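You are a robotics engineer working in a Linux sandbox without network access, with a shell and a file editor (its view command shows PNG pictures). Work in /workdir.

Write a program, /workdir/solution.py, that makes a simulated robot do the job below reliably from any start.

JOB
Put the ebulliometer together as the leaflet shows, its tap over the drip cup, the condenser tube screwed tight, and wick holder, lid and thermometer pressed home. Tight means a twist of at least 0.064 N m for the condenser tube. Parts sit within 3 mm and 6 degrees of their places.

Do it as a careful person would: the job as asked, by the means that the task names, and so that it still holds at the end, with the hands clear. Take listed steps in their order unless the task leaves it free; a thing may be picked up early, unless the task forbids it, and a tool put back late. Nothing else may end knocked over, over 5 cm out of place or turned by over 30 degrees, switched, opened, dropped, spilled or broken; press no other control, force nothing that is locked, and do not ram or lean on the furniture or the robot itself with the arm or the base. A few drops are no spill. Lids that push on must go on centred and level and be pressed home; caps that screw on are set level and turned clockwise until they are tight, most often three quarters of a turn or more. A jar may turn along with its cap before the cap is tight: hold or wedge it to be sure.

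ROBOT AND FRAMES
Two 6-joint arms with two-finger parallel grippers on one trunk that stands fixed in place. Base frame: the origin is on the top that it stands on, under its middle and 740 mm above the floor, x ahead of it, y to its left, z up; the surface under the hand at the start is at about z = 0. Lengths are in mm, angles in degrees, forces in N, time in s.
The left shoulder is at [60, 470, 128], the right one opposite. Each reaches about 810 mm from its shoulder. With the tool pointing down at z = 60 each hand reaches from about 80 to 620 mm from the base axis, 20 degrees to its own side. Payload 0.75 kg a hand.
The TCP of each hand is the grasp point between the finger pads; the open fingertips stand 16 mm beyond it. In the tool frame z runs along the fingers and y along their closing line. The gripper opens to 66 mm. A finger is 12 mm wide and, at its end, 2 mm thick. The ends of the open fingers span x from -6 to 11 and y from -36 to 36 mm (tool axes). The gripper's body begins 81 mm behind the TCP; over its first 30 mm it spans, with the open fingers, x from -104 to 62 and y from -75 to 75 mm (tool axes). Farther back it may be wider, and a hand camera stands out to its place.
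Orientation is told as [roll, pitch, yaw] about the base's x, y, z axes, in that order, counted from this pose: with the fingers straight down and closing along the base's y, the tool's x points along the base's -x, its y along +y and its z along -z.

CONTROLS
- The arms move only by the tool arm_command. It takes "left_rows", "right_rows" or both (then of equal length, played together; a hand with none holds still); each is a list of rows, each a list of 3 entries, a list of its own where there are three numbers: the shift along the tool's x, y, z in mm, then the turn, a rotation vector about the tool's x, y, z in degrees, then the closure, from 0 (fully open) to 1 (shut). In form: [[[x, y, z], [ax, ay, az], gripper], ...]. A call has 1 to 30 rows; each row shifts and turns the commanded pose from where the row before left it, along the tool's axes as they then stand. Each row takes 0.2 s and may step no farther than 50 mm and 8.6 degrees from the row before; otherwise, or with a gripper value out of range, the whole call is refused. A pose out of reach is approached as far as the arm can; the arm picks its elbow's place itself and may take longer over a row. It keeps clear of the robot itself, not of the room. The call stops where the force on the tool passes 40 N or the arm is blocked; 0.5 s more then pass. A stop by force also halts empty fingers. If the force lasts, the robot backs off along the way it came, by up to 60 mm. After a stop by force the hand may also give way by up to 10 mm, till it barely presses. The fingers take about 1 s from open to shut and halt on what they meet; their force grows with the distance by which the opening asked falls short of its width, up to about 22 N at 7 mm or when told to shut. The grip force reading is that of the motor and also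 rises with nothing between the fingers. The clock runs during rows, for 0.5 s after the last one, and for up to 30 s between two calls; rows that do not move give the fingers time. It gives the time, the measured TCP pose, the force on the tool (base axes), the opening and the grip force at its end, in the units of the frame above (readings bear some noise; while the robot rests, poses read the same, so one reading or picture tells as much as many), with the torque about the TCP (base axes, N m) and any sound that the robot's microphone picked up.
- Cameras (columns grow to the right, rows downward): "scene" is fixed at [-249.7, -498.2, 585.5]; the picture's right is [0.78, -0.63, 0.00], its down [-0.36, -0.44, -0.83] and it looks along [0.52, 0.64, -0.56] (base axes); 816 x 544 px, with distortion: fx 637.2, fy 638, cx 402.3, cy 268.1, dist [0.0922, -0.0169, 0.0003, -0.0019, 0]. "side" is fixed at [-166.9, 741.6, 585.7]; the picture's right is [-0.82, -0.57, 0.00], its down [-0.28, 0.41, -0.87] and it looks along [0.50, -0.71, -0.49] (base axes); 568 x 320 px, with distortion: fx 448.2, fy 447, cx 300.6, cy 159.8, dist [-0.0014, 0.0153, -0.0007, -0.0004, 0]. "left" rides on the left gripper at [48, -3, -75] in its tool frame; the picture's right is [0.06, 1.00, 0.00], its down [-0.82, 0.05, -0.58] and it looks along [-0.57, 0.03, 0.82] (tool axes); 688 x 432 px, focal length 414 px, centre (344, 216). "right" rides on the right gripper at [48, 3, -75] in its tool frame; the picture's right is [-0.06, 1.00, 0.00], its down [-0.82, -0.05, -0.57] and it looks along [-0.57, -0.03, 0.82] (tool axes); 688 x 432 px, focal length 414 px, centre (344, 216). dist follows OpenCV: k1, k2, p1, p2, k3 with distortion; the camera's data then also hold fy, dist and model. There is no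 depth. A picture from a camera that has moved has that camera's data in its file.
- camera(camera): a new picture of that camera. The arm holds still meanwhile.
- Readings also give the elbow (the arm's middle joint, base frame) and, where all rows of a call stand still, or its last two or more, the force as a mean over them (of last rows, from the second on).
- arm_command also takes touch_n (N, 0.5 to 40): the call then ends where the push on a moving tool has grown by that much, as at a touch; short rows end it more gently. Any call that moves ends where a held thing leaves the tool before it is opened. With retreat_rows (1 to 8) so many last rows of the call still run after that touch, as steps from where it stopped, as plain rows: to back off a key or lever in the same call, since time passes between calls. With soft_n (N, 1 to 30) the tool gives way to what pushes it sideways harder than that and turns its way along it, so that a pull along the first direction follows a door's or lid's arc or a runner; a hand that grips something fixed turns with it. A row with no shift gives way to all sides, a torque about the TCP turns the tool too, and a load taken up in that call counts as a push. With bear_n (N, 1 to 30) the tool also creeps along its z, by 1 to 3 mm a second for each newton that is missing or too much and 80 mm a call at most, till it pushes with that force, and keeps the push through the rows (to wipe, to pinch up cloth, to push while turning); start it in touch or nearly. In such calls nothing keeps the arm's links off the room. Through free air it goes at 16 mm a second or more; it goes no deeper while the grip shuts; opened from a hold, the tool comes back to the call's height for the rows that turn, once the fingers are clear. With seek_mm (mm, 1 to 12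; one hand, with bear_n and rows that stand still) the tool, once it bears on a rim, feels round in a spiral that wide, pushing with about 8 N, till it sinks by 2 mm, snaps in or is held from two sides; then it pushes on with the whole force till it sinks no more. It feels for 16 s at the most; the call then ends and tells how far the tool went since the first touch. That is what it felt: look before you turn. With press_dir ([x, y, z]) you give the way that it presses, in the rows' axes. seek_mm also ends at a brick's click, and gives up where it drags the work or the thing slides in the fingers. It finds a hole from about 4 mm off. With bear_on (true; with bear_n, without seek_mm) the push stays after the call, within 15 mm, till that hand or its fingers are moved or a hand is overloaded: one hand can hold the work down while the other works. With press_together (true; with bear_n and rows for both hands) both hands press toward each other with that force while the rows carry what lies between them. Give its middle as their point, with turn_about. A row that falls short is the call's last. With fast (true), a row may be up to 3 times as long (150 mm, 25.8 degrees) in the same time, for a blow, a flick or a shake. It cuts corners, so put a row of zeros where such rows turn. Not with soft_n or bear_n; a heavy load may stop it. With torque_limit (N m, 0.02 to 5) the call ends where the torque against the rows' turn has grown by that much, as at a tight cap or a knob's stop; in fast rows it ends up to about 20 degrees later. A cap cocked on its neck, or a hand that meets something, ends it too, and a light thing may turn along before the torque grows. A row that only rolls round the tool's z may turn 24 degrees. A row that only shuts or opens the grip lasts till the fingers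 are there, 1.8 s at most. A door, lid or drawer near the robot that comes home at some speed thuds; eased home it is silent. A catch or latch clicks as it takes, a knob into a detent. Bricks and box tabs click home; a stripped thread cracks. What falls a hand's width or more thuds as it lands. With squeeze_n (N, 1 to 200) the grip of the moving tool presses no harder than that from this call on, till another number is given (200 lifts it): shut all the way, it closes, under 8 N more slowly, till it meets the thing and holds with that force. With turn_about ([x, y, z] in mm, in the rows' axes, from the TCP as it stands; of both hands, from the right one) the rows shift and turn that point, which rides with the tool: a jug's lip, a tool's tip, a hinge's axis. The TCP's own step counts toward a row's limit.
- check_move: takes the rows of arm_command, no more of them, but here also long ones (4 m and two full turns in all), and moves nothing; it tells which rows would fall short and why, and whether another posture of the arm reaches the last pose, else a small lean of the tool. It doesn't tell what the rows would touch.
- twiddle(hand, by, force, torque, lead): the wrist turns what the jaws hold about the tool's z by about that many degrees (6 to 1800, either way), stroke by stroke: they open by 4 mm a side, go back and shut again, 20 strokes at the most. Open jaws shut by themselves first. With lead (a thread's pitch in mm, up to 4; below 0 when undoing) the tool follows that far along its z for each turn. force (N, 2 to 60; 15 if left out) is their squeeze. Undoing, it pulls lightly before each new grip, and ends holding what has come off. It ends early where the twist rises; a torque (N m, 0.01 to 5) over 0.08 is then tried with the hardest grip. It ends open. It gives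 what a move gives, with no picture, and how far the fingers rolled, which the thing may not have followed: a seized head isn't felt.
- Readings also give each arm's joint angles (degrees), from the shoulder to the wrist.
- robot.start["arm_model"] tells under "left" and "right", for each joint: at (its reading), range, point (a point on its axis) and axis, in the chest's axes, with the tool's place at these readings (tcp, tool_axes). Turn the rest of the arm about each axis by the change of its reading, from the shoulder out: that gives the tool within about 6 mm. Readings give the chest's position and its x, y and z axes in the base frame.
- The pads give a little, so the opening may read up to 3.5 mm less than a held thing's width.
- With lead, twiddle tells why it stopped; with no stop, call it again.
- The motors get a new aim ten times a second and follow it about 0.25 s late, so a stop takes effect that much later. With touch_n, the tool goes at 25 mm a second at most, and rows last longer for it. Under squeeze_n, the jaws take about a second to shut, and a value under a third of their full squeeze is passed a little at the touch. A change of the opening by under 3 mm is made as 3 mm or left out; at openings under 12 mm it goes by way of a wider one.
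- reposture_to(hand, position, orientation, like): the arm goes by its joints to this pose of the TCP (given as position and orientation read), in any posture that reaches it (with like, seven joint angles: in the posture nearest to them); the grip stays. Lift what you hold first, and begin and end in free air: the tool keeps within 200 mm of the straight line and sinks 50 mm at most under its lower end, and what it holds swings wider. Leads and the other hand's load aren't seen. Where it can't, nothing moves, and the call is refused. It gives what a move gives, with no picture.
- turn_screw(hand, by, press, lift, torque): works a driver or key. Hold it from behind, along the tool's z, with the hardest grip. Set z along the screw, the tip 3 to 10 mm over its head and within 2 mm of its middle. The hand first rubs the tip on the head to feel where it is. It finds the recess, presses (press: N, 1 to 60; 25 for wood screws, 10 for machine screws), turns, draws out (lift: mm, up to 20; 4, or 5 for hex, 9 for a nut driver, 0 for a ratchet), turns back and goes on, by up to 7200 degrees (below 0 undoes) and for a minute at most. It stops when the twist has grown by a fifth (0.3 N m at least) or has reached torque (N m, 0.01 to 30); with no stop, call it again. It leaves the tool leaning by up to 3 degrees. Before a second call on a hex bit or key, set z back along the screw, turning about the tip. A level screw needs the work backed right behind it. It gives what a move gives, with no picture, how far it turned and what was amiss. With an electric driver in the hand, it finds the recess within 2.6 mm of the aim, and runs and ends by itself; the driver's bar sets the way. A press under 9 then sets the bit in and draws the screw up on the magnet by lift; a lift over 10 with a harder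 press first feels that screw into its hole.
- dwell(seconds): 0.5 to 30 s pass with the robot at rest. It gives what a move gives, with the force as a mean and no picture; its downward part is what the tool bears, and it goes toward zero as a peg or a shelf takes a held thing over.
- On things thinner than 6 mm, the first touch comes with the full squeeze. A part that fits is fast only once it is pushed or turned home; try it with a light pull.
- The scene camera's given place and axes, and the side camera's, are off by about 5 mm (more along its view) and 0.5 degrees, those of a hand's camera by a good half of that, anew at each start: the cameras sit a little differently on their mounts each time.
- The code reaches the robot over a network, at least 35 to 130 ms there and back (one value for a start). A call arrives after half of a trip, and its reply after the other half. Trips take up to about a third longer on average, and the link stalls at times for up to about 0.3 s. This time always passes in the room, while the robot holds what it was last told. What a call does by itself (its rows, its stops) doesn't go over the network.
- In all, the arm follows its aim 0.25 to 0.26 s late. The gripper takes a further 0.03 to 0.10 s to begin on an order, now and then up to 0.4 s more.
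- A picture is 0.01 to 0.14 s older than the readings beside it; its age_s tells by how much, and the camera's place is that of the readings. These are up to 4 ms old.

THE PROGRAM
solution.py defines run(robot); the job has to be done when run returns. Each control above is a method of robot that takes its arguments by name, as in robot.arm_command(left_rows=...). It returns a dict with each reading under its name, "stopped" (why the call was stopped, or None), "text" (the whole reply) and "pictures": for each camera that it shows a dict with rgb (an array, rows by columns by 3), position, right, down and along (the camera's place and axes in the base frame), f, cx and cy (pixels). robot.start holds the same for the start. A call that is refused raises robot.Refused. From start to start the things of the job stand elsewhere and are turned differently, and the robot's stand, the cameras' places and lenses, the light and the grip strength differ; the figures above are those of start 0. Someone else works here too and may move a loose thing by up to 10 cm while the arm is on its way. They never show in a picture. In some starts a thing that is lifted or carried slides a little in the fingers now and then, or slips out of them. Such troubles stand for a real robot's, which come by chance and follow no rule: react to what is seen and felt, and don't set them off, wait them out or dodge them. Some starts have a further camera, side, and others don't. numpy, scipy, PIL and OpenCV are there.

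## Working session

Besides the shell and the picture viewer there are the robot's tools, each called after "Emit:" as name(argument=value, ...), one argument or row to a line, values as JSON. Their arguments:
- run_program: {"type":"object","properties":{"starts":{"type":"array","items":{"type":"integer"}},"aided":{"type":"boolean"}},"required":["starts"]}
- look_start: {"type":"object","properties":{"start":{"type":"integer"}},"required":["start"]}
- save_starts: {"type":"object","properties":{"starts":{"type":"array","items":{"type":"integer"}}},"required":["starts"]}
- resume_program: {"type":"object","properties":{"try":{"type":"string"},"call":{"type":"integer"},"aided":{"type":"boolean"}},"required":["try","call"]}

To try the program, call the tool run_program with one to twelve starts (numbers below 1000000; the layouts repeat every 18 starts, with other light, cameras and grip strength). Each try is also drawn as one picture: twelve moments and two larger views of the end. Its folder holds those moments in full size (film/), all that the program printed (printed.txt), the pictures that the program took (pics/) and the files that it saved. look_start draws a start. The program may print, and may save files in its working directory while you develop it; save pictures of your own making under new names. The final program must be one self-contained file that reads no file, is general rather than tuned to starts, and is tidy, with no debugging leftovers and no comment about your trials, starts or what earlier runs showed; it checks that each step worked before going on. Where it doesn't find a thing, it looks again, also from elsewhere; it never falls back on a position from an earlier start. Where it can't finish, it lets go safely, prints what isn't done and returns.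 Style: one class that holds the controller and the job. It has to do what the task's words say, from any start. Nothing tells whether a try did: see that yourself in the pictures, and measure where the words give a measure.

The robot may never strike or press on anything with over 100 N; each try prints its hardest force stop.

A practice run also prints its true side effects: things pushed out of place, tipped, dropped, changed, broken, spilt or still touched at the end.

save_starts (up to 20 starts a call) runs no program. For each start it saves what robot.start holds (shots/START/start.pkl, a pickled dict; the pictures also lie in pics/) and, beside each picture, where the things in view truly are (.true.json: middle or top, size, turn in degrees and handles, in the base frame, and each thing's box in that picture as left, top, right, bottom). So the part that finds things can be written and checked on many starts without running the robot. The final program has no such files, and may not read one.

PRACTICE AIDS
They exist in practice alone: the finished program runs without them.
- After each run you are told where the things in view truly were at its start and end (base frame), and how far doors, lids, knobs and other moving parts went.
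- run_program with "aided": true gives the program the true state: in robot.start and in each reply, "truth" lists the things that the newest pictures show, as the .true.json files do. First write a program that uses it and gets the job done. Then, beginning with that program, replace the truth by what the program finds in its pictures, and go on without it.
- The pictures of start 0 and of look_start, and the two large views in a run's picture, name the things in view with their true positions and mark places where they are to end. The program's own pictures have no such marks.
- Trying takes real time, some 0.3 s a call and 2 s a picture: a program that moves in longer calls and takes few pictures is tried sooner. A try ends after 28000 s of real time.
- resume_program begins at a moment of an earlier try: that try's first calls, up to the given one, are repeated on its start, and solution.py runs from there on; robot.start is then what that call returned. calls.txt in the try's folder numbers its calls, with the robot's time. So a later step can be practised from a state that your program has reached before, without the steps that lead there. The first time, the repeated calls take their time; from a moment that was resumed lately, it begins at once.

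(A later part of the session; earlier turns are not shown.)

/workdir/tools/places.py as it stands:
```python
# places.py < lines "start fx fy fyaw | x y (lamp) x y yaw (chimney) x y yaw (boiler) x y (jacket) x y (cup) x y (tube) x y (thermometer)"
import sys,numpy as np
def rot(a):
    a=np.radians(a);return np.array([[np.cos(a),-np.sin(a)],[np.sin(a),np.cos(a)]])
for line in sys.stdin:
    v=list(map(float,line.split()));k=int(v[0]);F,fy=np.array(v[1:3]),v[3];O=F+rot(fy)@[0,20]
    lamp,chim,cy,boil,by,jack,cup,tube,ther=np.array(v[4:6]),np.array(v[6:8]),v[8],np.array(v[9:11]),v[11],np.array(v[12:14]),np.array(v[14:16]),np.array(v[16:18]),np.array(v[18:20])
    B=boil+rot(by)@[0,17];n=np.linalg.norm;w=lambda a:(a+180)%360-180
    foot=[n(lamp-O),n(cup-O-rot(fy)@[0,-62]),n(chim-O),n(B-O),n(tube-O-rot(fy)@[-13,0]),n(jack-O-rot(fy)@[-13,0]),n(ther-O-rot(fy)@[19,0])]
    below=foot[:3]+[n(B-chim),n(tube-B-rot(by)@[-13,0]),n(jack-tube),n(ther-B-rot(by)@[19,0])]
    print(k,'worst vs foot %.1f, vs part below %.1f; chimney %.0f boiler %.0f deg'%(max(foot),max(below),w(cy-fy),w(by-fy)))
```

Emit:
run_program(
  starts=[372,373,374,375,376,377,378,379,380,381,382,383],
)

```text
start 372: the program ran to its end; ended at 888 s after 590 calls; force stops 0; side effects: none; picture: runs/046_start372/film.png
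truly, at the start (base frame, mm): ebulliometer foot middle [200.0, -97.0, 13.0], turned 67.0 degrees; spirit lamp middle [416.0, -88.0, 17.0], turned 21.0 degrees; slotted chimney middle [468.0, 84.0, 38.0], turned -94.0 degrees; copper boiler middle [381.0, 231.0, 47.0], turned -132.0 degrees; cooling jacket middle [332.0, 59.0, 31.0], turned -29.0 degrees; drip cup middle [268.0, 110.0, 19.0], turned 2.0 degrees; wick holder middle [280.0, -265.0, 38.0], turned -70.0 degrees; condenser tube middle [302.0, -327.0, 74.0], turned -70.0 degrees; jacket lid middle [462.0, -179.0, 7.0], turned 124.0 degrees; thermometer middle [324.0, -388.0, 105.0], turned -70.0 degrees; thermometer holder middle [302.0, -327.0, 17.0], turned -70.0 degrees; ebulliometer leaflet middle [634.0, -69.0, 133.0], turned -85.0 degrees
truly, at the end (base frame, mm): ebulliometer foot middle [200.0, -97.0, 13.0], turned 67.0 degrees; spirit lamp middle [181.0, -91.0, 32.0], turned 14.0 degrees; slotted chimney middle [182.0, -88.0, 53.0], turned 68.0 degrees; copper boiler middle [197.0, -96.0, 119.0], turned 68.0 degrees; cooling jacket middle [176.0, -101.0, 204.0], turned -132.0 degrees; drip cup middle [240.0, -114.0, 34.0], turned -68.0 degrees; wick holder middle [181.0, -91.0, 53.0], turned 127.0 degrees; condenser tube middle [177.0, -101.0, 199.0], turned 99.0 degrees; jacket lid middle [176.0, -101.0, 234.0], turned -125.0 degrees; thermometer middle [190.0, -72.0, 236.0], turned 97.0 degrees; thermometer holder middle [302.0, -328.0, 17.0], turned -70.0 degrees
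Trying again: the lamp does not show where it was.
The ebulliometer is assembled.

start 373: the program ran to its end; ended at 902 s after 609 calls; force stops 0; side effects: none; picture: runs/046_start373/film.png
truly, at the start (base frame, mm): ebulliometer foot middle [181.0, -122.0, 13.0], turned 73.0 degrees; spirit lamp middle [163.0, 40.0, 17.0], turned -149.0 degrees; slotted chimney middle [214.0, 261.0, 38.0], turned 157.0 degrees; copper boiler middle [374.0, 17.0, 47.0], turned -165.0 degrees; cooling jacket middle [227.0, -448.0, 31.0], turned 134.0 degrees; drip cup middle [458.0, 177.0, 19.0], turned 153.0 degrees; wick holder middle [384.0, -194.0, 38.0], turned -106.0 degrees; condenser tube middle [366.0, -257.0, 74.0], turned -106.0 degrees; jacket lid middle [288.0, 6.0, 7.0], turned -109.0 degrees; thermometer middle [348.0, -319.0, 105.0], turned -106.0 degrees; thermometer holder middle [366.0, -257.0, 17.0], turned -106.0 degrees; ebulliometer leaflet middle [632.0, -149.0, 133.0], turned -100.0 degrees
truly, at the end (base frame, mm): ebulliometer foot middle [182.0, -122.0, 13.0], turned 73.0 degrees; spirit lamp middle [162.0, -115.0, 32.0], turned -64.0 degrees; slotted chimney middle [163.0, -116.0, 53.0], turned 73.0 degrees; copper boiler middle [178.0, -121.0, 119.0], turned 74.0 degrees; cooling jacket middle [158.0, -128.0, 204.0], turned -81.0 degrees; drip cup middle [223.0, -133.0, 34.0], turned -176.0 degrees; condenser tube middle [158.0, -129.0, 199.0], turned 66.0 degrees; jacket lid middle [158.0, -128.0, 234.0], turned -116.0 degrees; thermometer middle [168.0, -99.0, 236.0], turned -76.0 degrees; thermometer holder middle [365.0, -258.0, 17.0], turned -106.0 degrees
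The ebulliometer is assembled.

start 374: the program ran to its end; ended at 875 s after 587 calls; force stops 0; side effects: none; picture: runs/046_start374/film.png
truly, at the start (base frame, mm): ebulliometer foot middle [267.0, -84.0, 13.0], turned -179.0 degrees; spirit lamp middle [184.0, 40.0, 17.0], turned -154.0 degrees; slotted chimney middle [107.0, 211.0, 38.0], turned -150.0 degrees; copper boiler middle [332.0, 178.0, 47.0], turned -139.0 degrees; cooling jacket middle [116.0, -231.0, 31.0], turned 41.0 degrees; drip cup middle [441.0, 178.0, 19.0], turned 105.0 degrees; wick holder middle [418.0, -213.0, 38.0], turned -116.0 degrees; condenser tube middle [390.0, -272.0, 74.0], turned -116.0 degrees; jacket lid middle [273.0, -267.0, 7.0], turned 78.0 degrees; thermometer middle [361.0, -330.0, 105.0], turned -116.0 degrees; thermometer holder middle [390.0, -272.0, 17.0], turned -116.0 degrees; ebulliometer leaflet middle [644.0, 12.0, 133.0], turned -85.0 degrees
truly, at the end (base frame, mm): ebulliometer foot middle [267.0, -84.0, 13.0], turned -179.0 degrees; spirit lamp middle [267.0, -103.0, 32.0], turned -106.0 degrees; slotted chimney middle [267.0, -103.0, 53.0], turned -180.0 degrees; copper boiler middle [267.0, -86.0, 119.0], turned 180.0 degrees; cooling jacket middle [280.0, -102.0, 204.0], turned 109.0 degrees; drip cup middle [265.0, -43.0, 34.0], turned 99.0 degrees; wick holder middle [267.0, -103.0, 53.0], turned 63.0 degrees; condenser tube middle [280.0, -103.0, 199.0], turned -60.0 degrees; jacket lid middle [280.0, -102.0, 234.0], turned 153.0 degrees; thermometer middle [248.0, -103.0, 236.0], turned 29.0 degrees; thermometer holder middle [387.0, -276.0, 17.0], turned -116.0 degrees
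The ebulliometer is assembled.

start 375: the program ran to its end; ended at 911 s after 586 calls; force stops 0; side effects: none; picture: runs/046_start375/film.png
truly, at the start (base frame, mm): ebulliometer foot middle [358.0, -147.0, 13.0], turned 0.0 degrees; spirit lamp middle [157.0, 59.0, 17.0], turned -128.0 degrees; slotted chimney middle [228.0, 247.0, 38.0], turned -159.0 degrees; copper boiler middle [436.0, 9.0, 47.0], turned -153.0 degrees; cooling jacket middle [233.0, -517.0, 31.0], turned 46.0 degrees; drip cup middle [375.0, 132.0, 19.0], turned 62.0 degrees; wick holder middle [451.0, -293.0, 38.0], turned -104.0 degrees; condenser tube middle [435.0, -356.0, 74.0], turned -104.0 degrees; jacket lid middle [166.0, -289.0, 7.0], turned 10.0 degrees; thermometer middle [419.0, -419.0, 105.0], turned -104.0 degrees; thermometer holder middle [435.0, -356.0, 17.0], turned -104.0 degrees; ebulliometer leaflet middle [642.0, 26.0, 133.0], turned -95.0 degrees
truly, at the end (base frame, mm): ebulliometer foot middle [358.0, -147.0, 13.0], turned 0.0 degrees; slotted chimney middle [359.0, -125.0, 53.0], turned -1.0 degrees; copper boiler middle [358.0, -144.0, 119.0], turned 0.0 degrees; cooling jacket middle [345.0, -126.0, 204.0], turned -157.0 degrees; drip cup middle [359.0, -188.0, 34.0], turned 18.0 degrees; condenser tube middle [345.0, -127.0, 199.0], turned -58.0 degrees; jacket lid middle [345.0, -126.0, 234.0], turned -122.0 degrees; thermometer middle [377.0, -127.0, 236.0], turned 44.0 degrees; thermometer holder middle [432.0, -358.0, 17.0], turned -103.0 degrees
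The ebulliometer is assembled.

start 376: the program ran to its end; ended at 909 s after 600 calls; force stops 0; side effects: none; picture: runs/046_start376/film.png
truly, at the start (base frame, mm): ebulliometer foot middle [246.0, 17.0, 13.0], turned 140.0 degrees; spirit lamp middle [243.0, 333.0, 17.0], turned 70.0 degrees; slotted chimney middle [443.0, 21.0, 38.0], turned -106.0 degrees; copper boiler middle [425.0, 167.0, 47.0], turned 138.0 degrees; cooling jacket middle [222.0, -149.0, 31.0], turned 41.0 degrees; drip cup middle [232.0, 197.0, 19.0], turned 26.0 degrees; wick holder middle [344.0, -287.0, 38.0], turned -66.0 degrees; condenser tube middle [370.0, -346.0, 74.0], turned -66.0 degrees; jacket lid middle [365.0, -192.0, 7.0], turned -150.0 degrees; thermometer middle [396.0, -406.0, 105.0], turned -66.0 degrees; thermometer holder middle [370.0, -346.0, 17.0], turned -66.0 degrees; ebulliometer leaflet middle [608.0, 23.0, 133.0], turned -91.0 degrees
truly, at the end (base frame, mm): ebulliometer foot middle [246.0, 17.0, 13.0], turned 140.0 degrees; spirit lamp middle [233.0, 0.0, 32.0], turned -178.0 degrees; slotted chimney middle [234.0, 1.0, 53.0], turned 140.0 degrees; copper boiler middle [244.0, 13.0, 119.0], turned 139.0 degrees; cooling jacket middle [243.0, -8.0, 204.0], turned -28.0 degrees; drip cup middle [273.0, 48.0, 34.0], turned 73.0 degrees; wick holder middle [233.0, 0.0, 53.0], turned 4.0 degrees; condenser tube middle [243.0, -8.0, 199.0], turned 95.0 degrees; jacket lid middle [243.0, -8.0, 234.0], turned -39.0 degrees; thermometer middle [219.0, 12.0, 236.0], turned 98.0 degrees; thermometer holder middle [369.0, -347.0, 17.0], turned -66.0 degrees
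The ebulliometer is assembled.

start 377: the program ran to its end; ended at 923 s after 615 calls; force stops 0; side effects: none; picture: runs/046_start377/film.png
truly, at the start (base frame, mm): ebulliometer foot middle [345.0, 58.0, 13.0], turned -179.0 degrees; spirit lamp middle [516.0, 288.0, 17.0], turned 105.0 degrees; slotted chimney middle [20.0, 203.0, 38.0], turned 121.0 degrees; copper boiler middle [301.0, 392.0, 47.0], turned 104.0 degrees; cooling jacket middle [108.0, 155.0, 31.0], turned -140.0 degrees; drip cup middle [385.0, 210.0, 19.0], turned 15.0 degrees; wick holder middle [394.0, -73.0, 38.0], turned -101.0 degrees; condenser tube middle [382.0, -137.0, 74.0], turned -101.0 degrees; jacket lid middle [135.0, -144.0, 7.0], turned -117.0 degrees; thermometer middle [370.0, -201.0, 105.0], turned -101.0 degrees; thermometer holder middle [382.0, -137.0, 17.0], turned -101.0 degrees; ebulliometer leaflet middle [569.0, -10.0, 133.0], turned -95.0 degrees
truly, at the end (base frame, mm): ebulliometer foot middle [345.0, 58.0, 13.0], turned -179.0 degrees; spirit lamp middle [347.0, 38.0, 32.0], turned 158.0 degrees; slotted chimney middle [345.0, 38.0, 53.0], turned 179.0 degrees; copper boiler middle [345.0, 55.0, 119.0], turned -179.0 degrees; cooling jacket middle [358.0, 38.0, 204.0], turned -79.0 degrees; drip cup middle [344.0, 99.0, 34.0], turned -143.0 degrees; wick holder middle [347.0, 38.0, 53.0], turned -44.0 degrees; condenser tube middle [358.0, 38.0, 199.0], turned -74.0 degrees; jacket lid middle [358.0, 38.0, 234.0], turned -84.0 degrees; thermometer middle [326.0, 37.0, 236.0], turned -88.0 degrees
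Trying again: the cup does not show where it was.
The ebulliometer is assembled.

start 378: the program ran to its end; ended at 960 s after 622 calls; force stops 0; side effects: none; picture: runs/046_start378/film.png
truly, at the start (base frame, mm): ebulliometer foot middle [296.0, 75.0, 13.0], turned -175.0 degrees; spirit lamp middle [57.0, 181.0, 17.0], turned 129.0 degrees; slotted chimney middle [184.0, 220.0, 38.0], turned 87.0 degrees; copper boiler middle [430.0, 406.0, 47.0], turned 84.0 degrees; cooling jacket middle [424.0, -185.0, 31.0], turned 99.0 degrees; drip cup middle [170.0, 126.0, 19.0], turned -131.0 degrees; wick holder middle [297.0, -74.0, 38.0], turned -87.0 degrees; condenser tube middle [300.0, -139.0, 74.0], turned -87.0 degrees; jacket lid middle [150.0, -221.0, 7.0], turned -138.0 degrees; thermometer middle [304.0, -204.0, 105.0], turned -87.0 degrees; ebulliometer leaflet middle [518.0, 74.0, 133.0], turned -87.0 degrees; thermometer holder middle [300.0, -139.0, 17.0], turned -87.0 degrees
truly, at the end (base frame, mm): ebulliometer foot middle [296.0, 75.0, 13.0], turned -175.0 degrees; spirit lamp middle [298.0, 54.0, 32.0], turned -54.0 degrees; slotted chimney middle [298.0, 56.0, 53.0], turned -173.0 degrees; copper boiler middle [297.0, 72.0, 119.0], turned -174.0 degrees; cooling jacket middle [311.0, 57.0, 204.0], turned 49.0 degrees; drip cup middle [293.0, 116.0, 34.0], turned -85.0 degrees; wick holder middle [298.0, 54.0, 53.0], turned -160.0 degrees; condenser tube middle [312.0, 57.0, 199.0], turned 22.0 degrees; jacket lid middle [311.0, 57.0, 234.0], turned -77.0 degrees; thermometer middle [281.0, 53.0, 236.0], turned 36.0 degrees
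The ebulliometer is assembled.

start 379: the program ran to its end; ended at 830 s after 561 calls; force stops 0; side effects: none; picture: runs/046_start379/film.png
truly, at the start (base frame, mm): ebulliometer foot middle [266.0, -19.0, 13.0], turned -29.0 degrees; spirit lamp middle [238.0, 314.0, 17.0], turned -177.0 degrees; slotted chimney middle [199.0, 225.0, 38.0], turned 56.0 degrees; copper boiler middle [352.0, 179.0, 47.0], turned -91.0 degrees; cooling jacket middle [101.0, -90.0, 31.0], turned -5.0 degrees; drip cup middle [443.0, 99.0, 19.0], turned -134.0 degrees; wick holder middle [377.0, -224.0, 38.0], turned -85.0 degrees; condenser tube middle [383.0, -289.0, 74.0], turned -85.0 degrees; jacket lid middle [426.0, -133.0, 7.0], turned -74.0 degrees; thermometer middle [389.0, -354.0, 105.0], turned -85.0 degrees; ebulliometer leaflet middle [598.0, 13.0, 133.0], turned -94.0 degrees; thermometer holder middle [383.0, -289.0, 17.0], turned -85.0 degrees
truly, at the end (base frame, mm): ebulliometer foot middle [266.0, -19.0, 13.0], turned -29.0 degrees; spirit lamp middle [277.0, -1.0, 32.0], turned -96.0 degrees; slotted chimney middle [276.0, -2.0, 53.0], turned -32.0 degrees; copper boiler middle [268.0, -16.0, 119.0], turned -30.0 degrees; cooling jacket middle [265.0, 5.0, 204.0], turned -34.0 degrees; drip cup middle [245.0, -57.0, 34.0], turned 168.0 degrees; wick holder middle [277.0, -1.0, 53.0], turned -29.0 degrees; condenser tube middle [265.0, 5.0, 199.0], turned 75.0 degrees; jacket lid middle [265.0, 5.0, 234.0], turned -96.0 degrees; thermometer middle [292.0, -11.0, 236.0], turned -2.0 degrees; thermometer holder middle [382.0, -290.0, 17.0], turned -84.0 degrees
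Trying again: the cup does not show where it was.
The ebulliometer is assembled.

start 380: the program ran to its end; ended at 822 s after 558 calls; force stops 0; side effects: none; picture: runs/046_start380/film.png
truly, at the start (base frame, mm): ebulliometer foot middle [268.0, 20.0, 13.0], turned 107.0 degrees; spirit lamp middle [69.0, 301.0, 17.0], turned 177.0 degrees; slotted chimney middle [422.0, 172.0, 38.0], turned -158.0 degrees; copper boiler middle [287.0, 284.0, 47.0], turned 26.0 degrees; cooling jacket middle [360.0, -239.0, 31.0], turned 179.0 degrees; drip cup middle [54.0, 71.0, 19.0], turned -73.0 degrees; wick holder middle [269.0, -177.0, 38.0], turned -80.0 degrees; condenser tube middle [280.0, -241.0, 74.0], turned -80.0 degrees; jacket lid middle [59.0, -190.0, 7.0], turned -15.0 degrees; thermometer middle [292.0, -305.0, 105.0], turned -80.0 degrees; thermometer holder middle [280.0, -241.0, 17.0], turned -80.0 degrees; ebulliometer leaflet middle [584.0, -80.0, 133.0], turned -91.0 degrees
truly, at the end (base frame, mm): ebulliometer foot middle [268.0, 19.0, 13.0], turned 107.0 degrees; spirit lamp middle [250.0, 13.0, 32.0], turned 13.0 degrees; slotted chimney middle [249.0, 15.0, 53.0], turned 107.0 degrees; copper boiler middle [267.0, 19.0, 119.0], turned 108.0 degrees; cooling jacket middle [255.0, 2.0, 204.0], turned -56.0 degrees; drip cup middle [309.0, 31.0, 34.0], turned -61.0 degrees; condenser tube middle [255.0, 2.0, 199.0], turned 63.0 degrees; jacket lid middle [255.0, 2.0, 234.0], turned -131.0 degrees; thermometer middle [244.0, 32.0, 236.0], turned 49.0 degrees; thermometer holder middle [280.0, -242.0, 17.0], turned -80.0 degrees
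The ebulliometer is assembled.

start 381: the program ran to its end; ended at 875 s after 573 calls; force stops 0; side effects: none; picture: runs/046_start381/film.png
truly, at the start (base frame, mm): ebulliometer foot middle [86.0, -221.0, 13.0], turned 31.0 degrees; spirit lamp middle [399.0, 134.0, 17.0], turned 35.0 degrees; slotted chimney middle [267.0, 260.0, 38.0], turned -65.0 degrees; copper boiler middle [284.0, 170.0, 47.0], turned 87.0 degrees; cooling jacket middle [398.0, -199.0, 31.0], turned 82.0 degrees; drip cup middle [39.0, 80.0, 19.0], turned 114.0 degrees; wick holder middle [289.0, -172.0, 38.0], turned -94.0 degrees; condenser tube middle [285.0, -237.0, 74.0], turned -94.0 degrees; jacket lid middle [199.0, -60.0, 7.0], turned 53.0 degrees; thermometer middle [281.0, -302.0, 105.0], turned -94.0 degrees; thermometer holder middle [285.0, -237.0, 17.0], turned -94.0 degrees; ebulliometer leaflet middle [551.0, 31.0, 133.0], turned -92.0 degrees
truly, at the end (base frame, mm): ebulliometer foot middle [86.0, -221.0, 13.0], turned 31.0 degrees; spirit lamp middle [76.0, -203.0, 32.0], turned 8.0 degrees; slotted chimney middle [76.0, -204.0, 53.0], turned 29.0 degrees; copper boiler middle [84.0, -219.0, 119.0], turned 29.0 degrees; cooling jacket middle [64.0, -210.0, 204.0], turned -102.0 degrees; drip cup middle [106.0, -258.0, 34.0], turned 165.0 degrees; condenser tube middle [64.0, -211.0, 199.0], turned 104.0 degrees; jacket lid middle [64.0, -210.0, 234.0], turned 80.0 degrees; thermometer middle [93.0, -195.0, 236.0], turned -60.0 degrees; thermometer holder middle [285.0, -239.0, 17.0], turned -93.0 degrees
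The ebulliometer is assembled.

start 382: the program ran to its end; ended at 873 s after 592 calls; force stops 0; side effects: none; picture: runs/046_start382/film.png
truly, at the start (base frame, mm): ebulliometer foot middle [298.0, 221.0, 13.0], turned -21.0 degrees; spirit lamp middle [286.0, 70.0, 17.0], turned -8.0 degrees; slotted chimney middle [107.0, 147.0, 38.0], turned 40.0 degrees; copper boiler middle [305.0, 504.0, 47.0], turned 62.0 degrees; cooling jacket middle [48.0, 229.0, 31.0], turned -158.0 degrees; drip cup middle [323.0, 589.0, 19.0], turned -8.0 degrees; wick holder middle [305.0, -87.0, 38.0], turned -80.0 degrees; condenser tube middle [317.0, -151.0, 74.0], turned -80.0 degrees; jacket lid middle [494.0, -184.0, 7.0], turned -27.0 degrees; thermometer middle [328.0, -215.0, 105.0], turned -80.0 degrees; ebulliometer leaflet middle [532.0, 300.0, 133.0], turned -88.0 degrees; thermometer holder middle [317.0, -151.0, 17.0], turned -80.0 degrees
truly, at the end (base frame, mm): ebulliometer foot middle [298.0, 221.0, 13.0], turned -21.0 degrees; spirit lamp middle [307.0, 238.0, 32.0], turned -153.0 degrees; slotted chimney middle [306.0, 239.0, 53.0], turned -23.0 degrees; copper boiler middle [299.0, 223.0, 119.0], turned -22.0 degrees; cooling jacket middle [294.0, 243.0, 204.0], turned -35.0 degrees; drip cup middle [284.0, 181.0, 34.0], turned 113.0 degrees; wick holder middle [307.0, 238.0, 53.0], turned -111.0 degrees; condenser tube middle [294.0, 243.0, 199.0], turned -127.0 degrees; jacket lid middle [294.0, 243.0, 234.0], turned -34.0 degrees; thermometer middle [324.0, 230.0, 236.0], turned -112.0 degrees; ebulliometer leaflet middle [532.0, 300.0, 133.0], turned -88.0 degrees
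The ebulliometer is assembled.

start 383: the program ran to its end; ended at 1051 s after 674 calls; force stops 0; side effects: none; picture: runs/046_start383/film.png
truly, at the start (base frame, mm): ebulliometer foot middle [201.0, 195.0, 13.0], turned -144.0 degrees; spirit lamp middle [162.0, -1.0, 17.0], turned -122.0 degrees; slotted chimney middle [382.0, 187.0, 38.0], turned -94.0 degrees; copper boiler middle [366.0, 303.0, 47.0], turned -90.0 degrees; cooling jacket middle [386.0, 43.0, 31.0], turned 161.0 degrees; drip cup middle [279.0, 340.0, 19.0], turned 14.0 degrees; wick holder middle [355.0, -49.0, 38.0], turned -108.0 degrees; condenser tube middle [335.0, -110.0, 74.0], turned -108.0 degrees; jacket lid middle [159.0, -236.0, 7.0], turned 103.0 degrees; thermometer middle [315.0, -172.0, 105.0], turned -108.0 degrees; thermometer holder middle [335.0, -110.0, 17.0], turned -108.0 degrees; ebulliometer leaflet middle [598.0, 204.0, 133.0], turned -92.0 degrees
truly, at the end (base frame, mm): ebulliometer foot middle [201.0, 195.0, 13.0], turned -144.0 degrees; spirit lamp middle [212.0, 177.0, 32.0], turned 31.0 degrees; slotted chimney middle [213.0, 177.0, 53.0], turned -142.0 degrees; copper boiler middle [202.0, 192.0, 119.0], turned -143.0 degrees; cooling jacket middle [223.0, 185.0, 204.0], turned -129.0 degrees; drip cup middle [176.0, 227.0, 34.0], turned 122.0 degrees; condenser tube middle [223.0, 186.0, 199.0], turned -128.0 degrees; jacket lid middle [223.0, 185.0, 234.0], turned 78.0 degrees; thermometer middle [197.0, 166.0, 236.0], turned -157.0 degrees
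Trying again: the chimney does not show where it was.
The ebulliometer is assembled.
```

```bash
cd /workdir && python3 tools/places.py <<'E'
372 200 -97 67 181 -91 182 -88 68 197 -96 68 176 -101 240 -114 177 -101 190 -72
373 182 -122 73 162 -115 163 -116 73 178 -121 74 158 -128 223 -133 158 -129 168 -99
374 267 -84 -179 267 -103 267 -103 -180 267 -86 180 280 -102 265 -43 280 -103 248 -103
375 358 -147 0 358 -127 359 -125 -1 358 -144 0 345 -126 359 -188 345 -127 377 -127
376 246 17 140 233 0 234 1 140 244 13 139 243 -8 273 48 243 -8 219 12
377 345 58 -179 347 38 345 38 179 345 55 -179 358 38 344 99 358 38 326 37
378 296 75 -175 298 54 298 56 -173 297 72 -174 311 57 293 116 312 57 281 53
379 266 -19 -29 277 -1 276 -2 -32 268 -16 -30 265 5 245 -57 265 5 292 -11
380 268 19 107 250 13 249 15 107 267 19 108 255 2 309 31 255 2 244 32
381 86 -221 31 76 -203 76 -204 29 84 -219 29 64 -210 106 -258 64 -211 93 -195
382 298 221 -21 307 238 306 239 -23 299 223 -22 294 243 284 181 294 243 324 230
383 201 195 -144 212 177 213 177 -142 202 192 -143 223 185 176 227 223 186 197 166
E
echo "(375: lamp not in view at the end, its nominal place was entered)"
```

```text
372 worst vs foot 1.9, vs part below 1.9; chimney 1 boiler 1 deg
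373 worst vs foot 1.5, vs part below 1.5; chimney 0 boiler 1 deg
374 worst vs foot 1.8, vs part below 1.6; chimney -1 boiler -1 deg
375 worst vs foot 2.2, vs part below 2.2; chimney -1 boiler 0 deg
376 worst vs foot 1.9, vs part below 1.7; chimney 0 boiler -1 deg
377 worst vs foot 1.7, vs part below 1.7; chimney -2 boiler 0 deg
378 worst vs foot 2.2, vs part below 1.2; chimney 2 boiler 1 deg
379 worst vs foot 1.4, vs part below 1.4; chimney -3 boiler -1 deg
380 worst vs foot 2.7, vs part below 2.2; chimney 0 boiler 1 deg
381 worst vs foot 1.9, vs part below 1.9; chimney -2 boiler -2 deg
382 worst vs foot 3.1, vs part below 2.5; chimney -2 boiler -1 deg
383 worst vs foot 2.0, vs part below 2.0; chimney 2 boiler 1 deg
(375: lamp not in view at the end, its nominal place was entered)
```

Emit:
run_program(
  starts=[384,385,386,387,388,389,390,391,392,393,394,395],
)

```text
start 384: the program ran to its end; ended at 950 s after 636 calls; force stops 0; side effects: none; picture: runs/047_start384/film.png
truly, at the start (base frame, mm): ebulliometer foot middle [295.0, 37.0, 13.0], turned -137.0 degrees; spirit lamp middle [423.0, 199.0, 17.0], turned 101.0 degrees; slotted chimney middle [246.0, 241.0, 38.0], turned -15.0 degrees; copper boiler middle [255.0, 372.0, 47.0], turned 102.0 degrees; cooling jacket middle [81.0, -23.0, 31.0], turned -88.0 degrees; drip cup middle [136.0, 275.0, 19.0], turned -112.0 degrees; wick holder middle [280.0, -117.0, 38.0], turned -104.0 degrees; condenser tube middle [264.0, -180.0, 74.0], turned -104.0 degrees; jacket lid middle [461.0, -220.0, 7.0], turned 84.0 degrees; thermometer middle [248.0, -243.0, 105.0], turned -104.0 degrees; thermometer holder middle [264.0, -180.0, 17.0], turned -104.0 degrees; ebulliometer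 leaflet middle [619.0, 125.0, 133.0], turned -82.0 degrees
truly, at the end (base frame, mm): ebulliometer foot middle [295.0, 37.0, 13.0], turned -137.0 degrees; spirit lamp middle [309.0, 21.0, 32.0], turned 24.0 degrees; slotted chimney middle [309.0, 23.0, 53.0], turned -139.0 degrees; copper boiler middle [298.0, 35.0, 119.0], turned -137.0 degrees; cooling jacket middle [319.0, 30.0, 204.0], turned -166.0 degrees; drip cup middle [268.0, 68.0, 34.0], turned -166.0 degrees; wick holder middle [309.0, 21.0, 53.0], turned 44.0 degrees; condenser tube middle [319.0, 31.0, 199.0], turned 29.0 degrees; jacket lid middle [319.0, 30.0, 234.0], turned 78.0 degrees; thermometer middle [296.0, 10.0, 236.0], turned -122.0 degrees
The ebulliometer is assembled.

start 385: the program ran to its end; ended at 1069 s after 660 calls; force stops 0; side effects: none; picture: runs/047_start385/film.png
truly, at the start (base frame, mm): ebulliometer foot middle [291.0, -119.0, 13.0], turned 55.0 degrees; spirit lamp middle [258.0, 271.0, 17.0], turned 46.0 degrees; slotted chimney middle [111.0, 23.0, 38.0], turned 50.0 degrees; copper boiler middle [274.0, 51.0, 47.0], turned 5.0 degrees; cooling jacket middle [97.0, -179.0, 31.0], turned 28.0 degrees; drip cup middle [354.0, 120.0, 19.0], turned -27.0 degrees; wick holder middle [390.0, -298.0, 38.0], turned -86.0 degrees; condenser tube middle [394.0, -363.0, 74.0], turned -86.0 degrees; jacket lid middle [73.0, -106.0, 7.0], turned 126.0 degrees; thermometer middle [399.0, -428.0, 105.0], turned -86.0 degrees; thermometer holder middle [394.0, -363.0, 17.0], turned -86.0 degrees; ebulliometer leaflet middle [583.0, -83.0, 133.0], turned -80.0 degrees
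truly, at the end (base frame, mm): ebulliometer foot middle [291.0, -119.0, 13.0], turned 55.0 degrees; spirit lamp middle [274.0, -107.0, 32.0], turned -67.0 degrees; slotted chimney middle [274.0, -106.0, 53.0], turned 54.0 degrees; copper boiler middle [289.0, -117.0, 119.0], turned 55.0 degrees; cooling jacket middle [267.0, -117.0, 204.0], turned -100.0 degrees; drip cup middle [326.0, -143.0, 34.0], turned 26.0 degrees; wick holder middle [274.0, -107.0, 53.0], turned 99.0 degrees; condenser tube middle [267.0, -118.0, 199.0], turned 86.0 degrees; jacket lid middle [267.0, -117.0, 234.0], turned 6.0 degrees; thermometer middle [285.0, -92.0, 236.0], turned 69.0 degrees; thermometer holder middle [394.0, -363.0, 17.0], turned -86.0 degrees
Trying again: the fingers do not hold the jacket.
The ebulliometer is assembled.

start 386: the program ran to its end; ended at 1034 s after 656 calls; force stops 0; side effects: none; picture: runs/047_start386/film.png
truly, at the start (base frame, mm): ebulliometer foot middle [208.0, -5.0, 13.0], turned -133.0 degrees; spirit lamp middle [394.0, 98.0, 17.0], turned 54.0 degrees; slotted chimney middle [83.0, 255.0, 38.0], turned -33.0 degrees; copper boiler middle [372.0, 250.0, 47.0], turned -84.0 degrees; cooling jacket middle [38.0, -261.0, 31.0], turned 50.0 degrees; drip cup middle [230.0, 344.0, 19.0], turned -46.0 degrees; wick holder middle [357.0, -116.0, 38.0], turned -71.0 degrees; condenser tube middle [379.0, -177.0, 74.0], turned -71.0 degrees; jacket lid middle [261.0, -240.0, 7.0], turned 69.0 degrees; thermometer middle [400.0, -239.0, 105.0], turned -71.0 degrees; ebulliometer leaflet middle [572.0, 0.0, 133.0], turned -83.0 degrees; thermometer holder middle [379.0, -177.0, 17.0], turned -71.0 degrees
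truly, at the end (base frame, mm): ebulliometer foot middle [208.0, -5.0, 13.0], turned -133.0 degrees; spirit lamp middle [223.0, -19.0, 32.0], turned 102.0 degrees; slotted chimney middle [222.0, -18.0, 53.0], turned -135.0 degrees; copper boiler middle [210.0, -6.0, 119.0], turned -133.0 degrees; cooling jacket middle [232.0, -7.0, 204.0], turned -73.0 degrees; drip cup middle [178.0, 23.0, 34.0], turned -148.0 degrees; wick holder middle [223.0, -19.0, 53.0], turned 65.0 degrees; condenser tube middle [231.0, -8.0, 199.0], turned 64.0 degrees; jacket lid middle [232.0, -7.0, 234.0], turned -179.0 degrees; thermometer middle [210.0, -32.0, 236.0], turned -59.0 degrees
Trying again: the lamp does not show where it was.
Trying again: the thermometer does not show where it was.
The ebulliometer is assembled.

start 387: the program ran to its end; ended at 864 s after 586 calls; force stops 0; side effects: none; picture: runs/047_start387/film.png
truly, at the start (base frame, mm): ebulliometer foot middle [203.0, -34.0, 13.0], turned 110.0 degrees; spirit lamp middle [54.0, -184.0, 17.0], turned -1.0 degrees; slotted chimney middle [256.0, 244.0, 38.0], turned -171.0 degrees; copper boiler middle [377.0, 271.0, 47.0], turned 18.0 degrees; cooling jacket middle [214.0, -244.0, 31.0], turned 128.0 degrees; drip cup middle [165.0, 331.0, 19.0], turned 82.0 degrees; wick holder middle [416.0, -60.0, 38.0], turned -108.0 degrees; condenser tube middle [396.0, -122.0, 74.0], turned -108.0 degrees; jacket lid middle [118.0, 105.0, 7.0], turned 73.0 degrees; thermometer middle [376.0, -184.0, 105.0], turned -108.0 degrees; thermometer holder middle [396.0, -122.0, 17.0], turned -108.0 degrees; ebulliometer leaflet middle [572.0, -83.0, 133.0], turned -87.0 degrees
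truly, at the end (base frame, mm): ebulliometer foot middle [203.0, -34.0, 13.0], turned 110.0 degrees; spirit lamp middle [184.0, -41.0, 32.0], turned -65.0 degrees; slotted chimney middle [185.0, -40.0, 53.0], turned 110.0 degrees; copper boiler middle [201.0, -34.0, 119.0], turned 109.0 degrees; cooling jacket middle [190.0, -52.0, 204.0], turned -103.0 degrees; drip cup middle [243.0, -19.0, 34.0], turned -144.0 degrees; wick holder middle [184.0, -41.0, 53.0], turned -174.0 degrees; condenser tube middle [189.0, -52.0, 199.0], turned 34.0 degrees; jacket lid middle [190.0, -52.0, 234.0], turned 166.0 degrees; thermometer middle [179.0, -21.0, 236.0], turned -100.0 degrees
The ebulliometer is assembled.

start 388: the program ran to its end; ended at 1333 s after 817 calls; force stops 0; side effects: none; picture: runs/047_start388/film.png
truly, at the start (base frame, mm): ebulliometer foot middle [209.0, -12.0, 13.0], turned -78.0 degrees; spirit lamp middle [139.0, -154.0, 17.0], turned -45.0 degrees; slotted chimney middle [206.0, 252.0, 38.0], turned -92.0 degrees; copper boiler middle [361.0, 270.0, 47.0], turned 107.0 degrees; cooling jacket middle [296.0, -211.0, 31.0], turned -161.0 degrees; drip cup middle [397.0, 169.0, 19.0], turned -96.0 degrees; wick holder middle [405.0, -125.0, 38.0], turned -101.0 degrees; condenser tube middle [393.0, -189.0, 74.0], turned -101.0 degrees; jacket lid middle [346.0, -35.0, 7.0], turned -87.0 degrees; thermometer middle [381.0, -252.0, 105.0], turned -101.0 degrees; thermometer holder middle [393.0, -189.0, 17.0], turned -101.0 degrees; ebulliometer leaflet middle [565.0, 62.0, 133.0], turned -94.0 degrees
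truly, at the end (base frame, mm): ebulliometer foot middle [209.0, -12.0, 13.0], turned -78.0 degrees; spirit lamp middle [229.0, -6.0, 32.0], turned -112.0 degrees; slotted chimney middle [230.0, -7.0, 53.0], turned -77.0 degrees; copper boiler middle [212.0, -11.0, 119.0], turned -77.0 degrees; cooling jacket middle [226.0, 4.0, 204.0], turned -60.0 degrees; drip cup middle [169.0, -22.0, 34.0], turned 165.0 degrees; condenser tube middle [226.0, 5.0, 199.0], turned 40.0 degrees; jacket lid middle [226.0, 4.0, 234.0], turned -49.0 degrees; thermometer middle [234.0, -26.0, 236.0], turned -30.0 degrees
Trying again: the left arm was stopped: stopped in row 2 (left hand): the held thing left the tool; the commanded pose is now the measured one.
Trying again: the fingers do not hold the boiler.
Trying again: the thermometer does not show in its seat.
The ebulliometer is assembled.

start 389: the program ran to its end; ended at 929 s after 593 calls; force stops 0; side effects: none; picture: runs/047_start389/film.png
truly, at the start (base frame, mm): ebulliometer foot middle [345.0, 61.0, 13.0], turned -177.0 degrees; spirit lamp middle [426.0, 327.0, 17.0], turned 154.0 degrees; slotted chimney middle [187.0, 166.0, 38.0], turned -133.0 degrees; copper boiler middle [349.0, 279.0, 47.0], turned -172.0 degrees; cooling jacket middle [199.0, -37.0, 31.0], turned 147.0 degrees; drip cup middle [257.0, 287.0, 19.0], turned -86.0 degrees; wick holder middle [447.0, -102.0, 38.0], turned -108.0 degrees; condenser tube middle [427.0, -164.0, 74.0], turned -108.0 degrees; jacket lid middle [128.0, -145.0, 7.0], turned -25.0 degrees; thermometer middle [407.0, -226.0, 105.0], turned -108.0 degrees; thermometer holder middle [427.0, -164.0, 17.0], turned -108.0 degrees;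 ebulliometer leaflet middle [626.0, 197.0, 133.0], turned -82.0 degrees
truly, at the end (base frame, mm): ebulliometer foot middle [345.0, 61.0, 13.0], turned -177.0 degrees; spirit lamp middle [345.0, 40.0, 32.0], turned -143.0 degrees; slotted chimney middle [346.0, 41.0, 53.0], turned -178.0 degrees; copper boiler middle [346.0, 58.0, 119.0], turned -177.0 degrees; cooling jacket middle [360.0, 41.0, 204.0], turned -159.0 degrees; drip cup middle [343.0, 103.0, 34.0], turned 10.0 degrees; condenser tube middle [360.0, 41.0, 199.0], turned -73.0 degrees; jacket lid middle [360.0, 41.0, 234.0], turned -133.0 degrees; thermometer middle [328.0, 40.0, 236.0], turned -12.0 degrees
Trying again: the jacket does not show where it was.
The ebulliometer is assembled.

start 390: the program ran to its end; ended at 954 s after 608 calls; force stops 0; side effects: none; picture: runs/047_start390/film.png
truly, at the start (base frame, mm): ebulliometer foot middle [200.0, -97.0, 13.0], turned 67.0 degrees; spirit lamp middle [416.0, -88.0, 17.0], turned 21.0 degrees; slotted chimney middle [468.0, 84.0, 38.0], turned -94.0 degrees; copper boiler middle [381.0, 231.0, 47.0], turned -132.0 degrees; cooling jacket middle [332.0, 59.0, 31.0], turned -29.0 degrees; drip cup middle [268.0, 110.0, 19.0], turned 2.0 degrees; wick holder middle [280.0, -265.0, 38.0], turned -70.0 degrees; condenser tube middle [302.0, -327.0, 74.0], turned -70.0 degrees; jacket lid middle [462.0, -179.0, 7.0], turned 124.0 degrees; thermometer middle [324.0, -388.0, 105.0], turned -70.0 degrees; thermometer holder middle [302.0, -327.0, 17.0], turned -70.0 degrees; ebulliometer leaflet middle [634.0, -69.0, 133.0], turned -85.0 degrees
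truly, at the end (base frame, mm): ebulliometer foot middle [200.0, -97.0, 13.0], turned 67.0 degrees; slotted chimney middle [182.0, -89.0, 53.0], turned 66.0 degrees; copper boiler middle [198.0, -97.0, 119.0], turned 67.0 degrees; cooling jacket middle [177.0, -102.0, 204.0], turned -37.0 degrees; drip cup middle [239.0, -115.0, 34.0], turned -79.0 degrees; condenser tube middle [177.0, -102.0, 199.0], turned 97.0 degrees; jacket lid middle [177.0, -102.0, 234.0], turned -117.0 degrees; thermometer middle [190.0, -74.0, 236.0], turned 97.0 degrees; thermometer holder middle [302.0, -327.0, 17.0], turned -70.0 degrees
Trying again: the lamp does not show where it was.
Trying again: the cup does not show where it was.
The ebulliometer is assembled.

start 391: the program ran to its end; ended at 963 s after 607 calls; force stops 0; side effects: none; picture: runs/047_start391/film.png
truly, at the start (base frame, mm): ebulliometer foot middle [181.0, -122.0, 13.0], turned 73.0 degrees; spirit lamp middle [163.0, 40.0, 17.0], turned -149.0 degrees; slotted chimney middle [214.0, 261.0, 38.0], turned 157.0 degrees; copper boiler middle [374.0, 17.0, 47.0], turned -165.0 degrees; cooling jacket middle [227.0, -448.0, 31.0], turned 134.0 degrees; drip cup middle [458.0, 177.0, 19.0], turned 153.0 degrees; wick holder middle [384.0, -194.0, 38.0], turned -106.0 degrees; condenser tube middle [366.0, -257.0, 74.0], turned -106.0 degrees; jacket lid middle [288.0, 6.0, 7.0], turned -109.0 degrees; thermometer middle [348.0, -319.0, 105.0], turned -106.0 degrees; thermometer holder middle [366.0, -257.0, 17.0], turned -106.0 degrees; ebulliometer leaflet middle [632.0, -149.0, 133.0], turned -100.0 degrees
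truly, at the end (base frame, mm): ebulliometer foot middle [182.0, -122.0, 13.0], turned 73.0 degrees; spirit lamp middle [163.0, -114.0, 32.0], turned -106.0 degrees; slotted chimney middle [163.0, -115.0, 53.0], turned 73.0 degrees; copper boiler middle [180.0, -121.0, 119.0], turned 73.0 degrees; cooling jacket middle [159.0, -127.0, 204.0], turned 65.0 degrees; drip cup middle [222.0, -133.0, 34.0], turned -167.0 degrees; wick holder middle [163.0, -114.0, 53.0], turned 89.0 degrees; condenser tube middle [160.0, -128.0, 199.0], turned 55.0 degrees; jacket lid middle [159.0, -127.0, 234.0], turned -118.0 degrees; thermometer middle [170.0, -97.0, 236.0], turned -77.0 degrees; thermometer holder middle [365.0, -258.0, 17.0], turned -106.0 degrees
Trying again: the right arm was stopped: stopped in row 1 (right hand): the held thing left the tool; the commanded pose is now the measured one.
The ebulliometer is assembled.

start 392: the program ran to its end; ended at 918 s after 623 calls; force stops 0; side effects: none; picture: runs/047_start392/film.png
truly, at the start (base frame, mm): ebulliometer foot middle [267.0, -84.0, 13.0], turned -179.0 degrees; spirit lamp middle [184.0, 40.0, 17.0], turned -154.0 degrees; slotted chimney middle [107.0, 211.0, 38.0], turned -150.0 degrees; copper boiler middle [332.0, 178.0, 47.0], turned -139.0 degrees; cooling jacket middle [116.0, -231.0, 31.0], turned 41.0 degrees; drip cup middle [441.0, 178.0, 19.0], turned 105.0 degrees; wick holder middle [418.0, -213.0, 38.0], turned -116.0 degrees; condenser tube middle [390.0, -272.0, 74.0], turned -116.0 degrees; jacket lid middle [274.0, -267.0, 7.0], turned 78.0 degrees; thermometer middle [361.0, -330.0, 105.0], turned -116.0 degrees; thermometer holder middle [390.0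, -272.0, 17.0], turned -116.0 degrees; ebulliometer leaflet middle [644.0, 12.0, 133.0], turned -85.0 degrees
truly, at the end (base frame, mm): ebulliometer foot middle [267.0, -84.0, 13.0], turned -179.0 degrees; spirit lamp middle [268.0, -102.0, 32.0], turned -115.0 degrees; slotted chimney middle [267.0, -103.0, 53.0], turned -178.0 degrees; copper boiler middle [266.0, -86.0, 119.0], turned -179.0 degrees; cooling jacket middle [280.0, -102.0, 204.0], turned 133.0 degrees; drip cup middle [267.0, -42.0, 34.0], turned 96.0 degrees; wick holder middle [268.0, -102.0, 53.0], turned 65.0 degrees; condenser tube middle [280.0, -103.0, 199.0], turned -60.0 degrees; jacket lid middle [280.0, -102.0, 234.0], turned 157.0 degrees; thermometer middle [248.0, -103.0, 236.0], turned 29.0 degrees; thermometer holder middle [388.0, -274.0, 17.0], turned -116.0 degrees
The ebulliometer is assembled.

start 393: the program ran to its end; ended at 968 s after 622 calls; force stops 0; side effects: none; picture: runs/047_start393/film.png
truly, at the start (base frame, mm): ebulliometer foot middle [358.0, -147.0, 13.0], turned 0.0 degrees; spirit lamp middle [157.0, 59.0, 17.0], turned -128.0 degrees; slotted chimney middle [228.0, 247.0, 38.0], turned -159.0 degrees; copper boiler middle [436.0, 9.0, 47.0], turned -153.0 degrees; cooling jacket middle [233.0, -517.0, 31.0], turned 46.0 degrees; drip cup middle [375.0, 132.0, 19.0], turned 62.0 degrees; wick holder middle [451.0, -293.0, 38.0], turned -104.0 degrees; condenser tube middle [435.0, -356.0, 74.0], turned -104.0 degrees; jacket lid middle [166.0, -289.0, 7.0], turned 10.0 degrees; thermometer middle [419.0, -419.0, 105.0], turned -104.0 degrees; thermometer holder middle [435.0, -356.0, 17.0], turned -104.0 degrees
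truly, at the end (base frame, mm): ebulliometer foot middle [358.0, -147.0, 13.0], turned 0.0 degrees; spirit lamp middle [358.0, -128.0, 32.0], turned -113.0 degrees; slotted chimney middle [358.0, -126.0, 53.0], turned -1.0 degrees; copper boiler middle [357.0, -144.0, 119.0], turned 0.0 degrees; cooling jacket middle [344.0, -127.0, 204.0], turned -158.0 degrees; drip cup middle [358.0, -188.0, 34.0], turned 17.0 degrees; condenser tube middle [344.0, -127.0, 199.0], turned -59.0 degrees; jacket lid middle [344.0, -127.0, 234.0], turned -124.0 degrees; thermometer middle [375.0, -126.0, 236.0], turned -43.0 degrees; thermometer holder middle [432.0, -358.0, 17.0], turned -104.0 degrees
The ebulliometer is assembled.

start 394: the program ran to its end; ended at 906 s after 594 calls; force stops 0; side effects: none; picture: runs/047_start394/film.png
truly, at the start (base frame, mm): ebulliometer foot middle [246.0, 17.0, 13.0], turned 140.0 degrees; spirit lamp middle [243.0, 333.0, 17.0], turned 70.0 degrees; slotted chimney middle [443.0, 21.0, 38.0], turned -106.0 degrees; copper boiler middle [425.0, 167.0, 47.0], turned 138.0 degrees; cooling jacket middle [222.0, -149.0, 31.0], turned 41.0 degrees; drip cup middle [232.0, 197.0, 19.0], turned 26.0 degrees; wick holder middle [344.0, -287.0, 38.0], turned -66.0 degrees; condenser tube middle [370.0, -346.0, 74.0], turned -66.0 degrees; jacket lid middle [365.0, -192.0, 7.0], turned -150.0 degrees; thermometer middle [396.0, -406.0, 105.0], turned -66.0 degrees; thermometer holder middle [370.0, -346.0, 17.0], turned -66.0 degrees; ebulliometer leaflet middle [608.0, 23.0, 133.0], turned -91.0 degrees
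truly, at the end (base frame, mm): ebulliometer foot middle [246.0, 17.0, 13.0], turned 140.0 degrees; spirit lamp middle [232.0, 0.0, 32.0], turned -48.0 degrees; slotted chimney middle [233.0, 2.0, 53.0], turned 139.0 degrees; copper boiler middle [244.0, 15.0, 119.0], turned 141.0 degrees; cooling jacket middle [244.0, -6.0, 204.0], turned -39.0 degrees; drip cup middle [272.0, 50.0, 34.0], turned 70.0 degrees; condenser tube middle [243.0, -7.0, 199.0], turned 97.0 degrees; jacket lid middle [244.0, -6.0, 234.0], turned -40.0 degrees; thermometer middle [218.0, 14.0, 236.0], turned 95.0 degrees; thermometer holder middle [369.0, -347.0, 17.0], turned -66.0 degrees
The ebulliometer is assembled.

start 395: the program ran to its end; ended at 924 s after 598 calls; force stops 0; side effects: none; picture: runs/047_start395/film.png
truly, at the start (base frame, mm): ebulliometer foot middle [345.0, 58.0, 13.0], turned -179.0 degrees; spirit lamp middle [516.0, 288.0, 17.0], turned 105.0 degrees; slotted chimney middle [20.0, 203.0, 38.0], turned 121.0 degrees; copper boiler middle [301.0, 392.0, 47.0], turned 104.0 degrees; cooling jacket middle [108.0, 155.0, 31.0], turned -140.0 degrees; drip cup middle [385.0, 210.0, 19.0], turned 15.0 degrees; wick holder middle [394.0, -73.0, 38.0], turned -101.0 degrees; condenser tube middle [382.0, -137.0, 74.0], turned -101.0 degrees; jacket lid middle [135.0, -144.0, 7.0], turned -117.0 degrees; thermometer middle [370.0, -201.0, 105.0], turned -101.0 degrees; thermometer holder middle [382.0, -137.0, 17.0], turned -101.0 degrees; ebulliometer leaflet middle [569.0, -10.0, 133.0], turned -95.0 degrees
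truly, at the end (base frame, mm): ebulliometer foot middle [345.0, 58.0, 13.0], turned -179.0 degrees; spirit lamp middle [345.0, 36.0, 32.0], turned 71.0 degrees; slotted chimney middle [345.0, 38.0, 53.0], turned 178.0 degrees; copper boiler middle [345.0, 55.0, 119.0], turned -179.0 degrees; cooling jacket middle [359.0, 38.0, 204.0], turned -79.0 degrees; drip cup middle [344.0, 99.0, 34.0], turned 45.0 degrees; wick holder middle [345.0, 36.0, 53.0], turned -45.0 degrees; condenser tube middle [359.0, 38.0, 199.0], turned -73.0 degrees; jacket lid middle [359.0, 38.0, 234.0], turned -85.0 degrees; thermometer middle [327.0, 37.0, 236.0], turned -84.0 degrees
The ebulliometer is assembled.
```

```bash
cd /workdir && python3 tools/places.py <<'E'
384 295 37 -137 309 21 309 23 -139 298 35 -137 319 30 268 68 319 31 296 10
385 291 -119 55 274 -107 274 -106 54 289 -117 55 267 -117 326 -143 267 -118 285 -92
386 208 -5 -133 223 -19 222 -18 -135 210 -6 -133 232 -7 178 23 231 -8 210 -32
387 203 -34 110 184 -41 185 -40 110 201 -34 109 190 -52 243 -19 189 -52 179 -21
388 209 -12 -78 229 -6 230 -7 -77 212 -11 -77 226 4 169 -22 226 5 234 -26
389 345 61 -177 345 40 346 41 -178 346 58 -177 360 41 343 103 360 41 328 40
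390 200 -97 67 182 -89 182 -89 66 198 -97 67 177 -102 239 -115 177 -102 190 -74
391 182 -122 73 163 -114 163 -115 73 180 -121 73 159 -127 222 -133 160 -128 170 -97
392 267 -84 -179 268 -102 267 -103 -178 266 -86 -179 280 -102 267 -42 280 -103 248 -103
393 358 -147 0 358 -128 358 -126 -1 357 -144 0 344 -127 358 -188 344 -127 375 -126
394 246 17 140 232 0 233 2 139 244 15 141 244 -6 272 50 243 -7 218 14
395 345 58 -179 345 36 345 38 178 345 55 -179 359 38 344 99 359 38 327 37
E
python3 - <<'E'
import glob,cv2,numpy as np
d='runs/047_start388'
L=[l.split() for l in open(d+'/calls.txt') if l[0].isdigit()]
cams=[(int(l[0]),float(l[1])) for l in L if 'camera' in l]
P=[p for p in sorted(glob.glob(d+'/pics/*.png'),key=lambda p:int(p.split('/')[-1].split('_')[0])) if not p.split('/')[-1].startswith('000')]
sel=[(c,p) for c,p in zip(cams,P) if c[1]>1010][:36]
ims=[]
for (c,t),p in sel:
    im=cv2.resize(cv2.imread(p),(320,201),interpolation=cv2.INTER_AREA)[::-1,::-1].copy();cv2.putText(im,'%d %.0fs %s'%(c,t,p[-8:-4]),(4,16),0,0.5,(0,0,255),2);ims.append(im)
while len(ims)%6: ims.append(0*ims[0])
cv2.imwrite('view/a.png',np.vstack([np.hstack(ims[i:i+6]) for i in range(0,len(ims),6)]))
E
```

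```text
384 worst vs foot 1.7, vs part below 1.7; chimney -2 boiler 0 deg
385 worst vs foot 1.6, vs part below 1.6; chimney -1 boiler 0 deg
386 worst vs foot 2.2, vs part below 1.4; chimney -2 boiler 0 deg
387 worst vs foot 2.4, vs part below 1.2; chimney 0 boiler -1 deg
388 worst vs foot 1.9, vs part below 1.9; chimney 1 boiler 1 deg
389 worst vs foot 1.5, vs part below 1.5; chimney -1 boiler 0 deg
390 worst vs foot 2.5, vs part below 1.6; chimney -1 boiler 0 deg
391 worst vs foot 2.2, vs part below 2.2; chimney 0 boiler 0 deg
392 worst vs foot 2.1, vs part below 2.1; chimney 1 boiler 0 deg
393 worst vs foot 2.2, vs part below 1.4; chimney -1 boiler 0 deg
394 worst vs foot 2.0, vs part below 2.0; chimney -1 boiler 1 deg
395 worst vs foot 2.0, vs part below 2.0; chimney -3 boiler 0 deg
```

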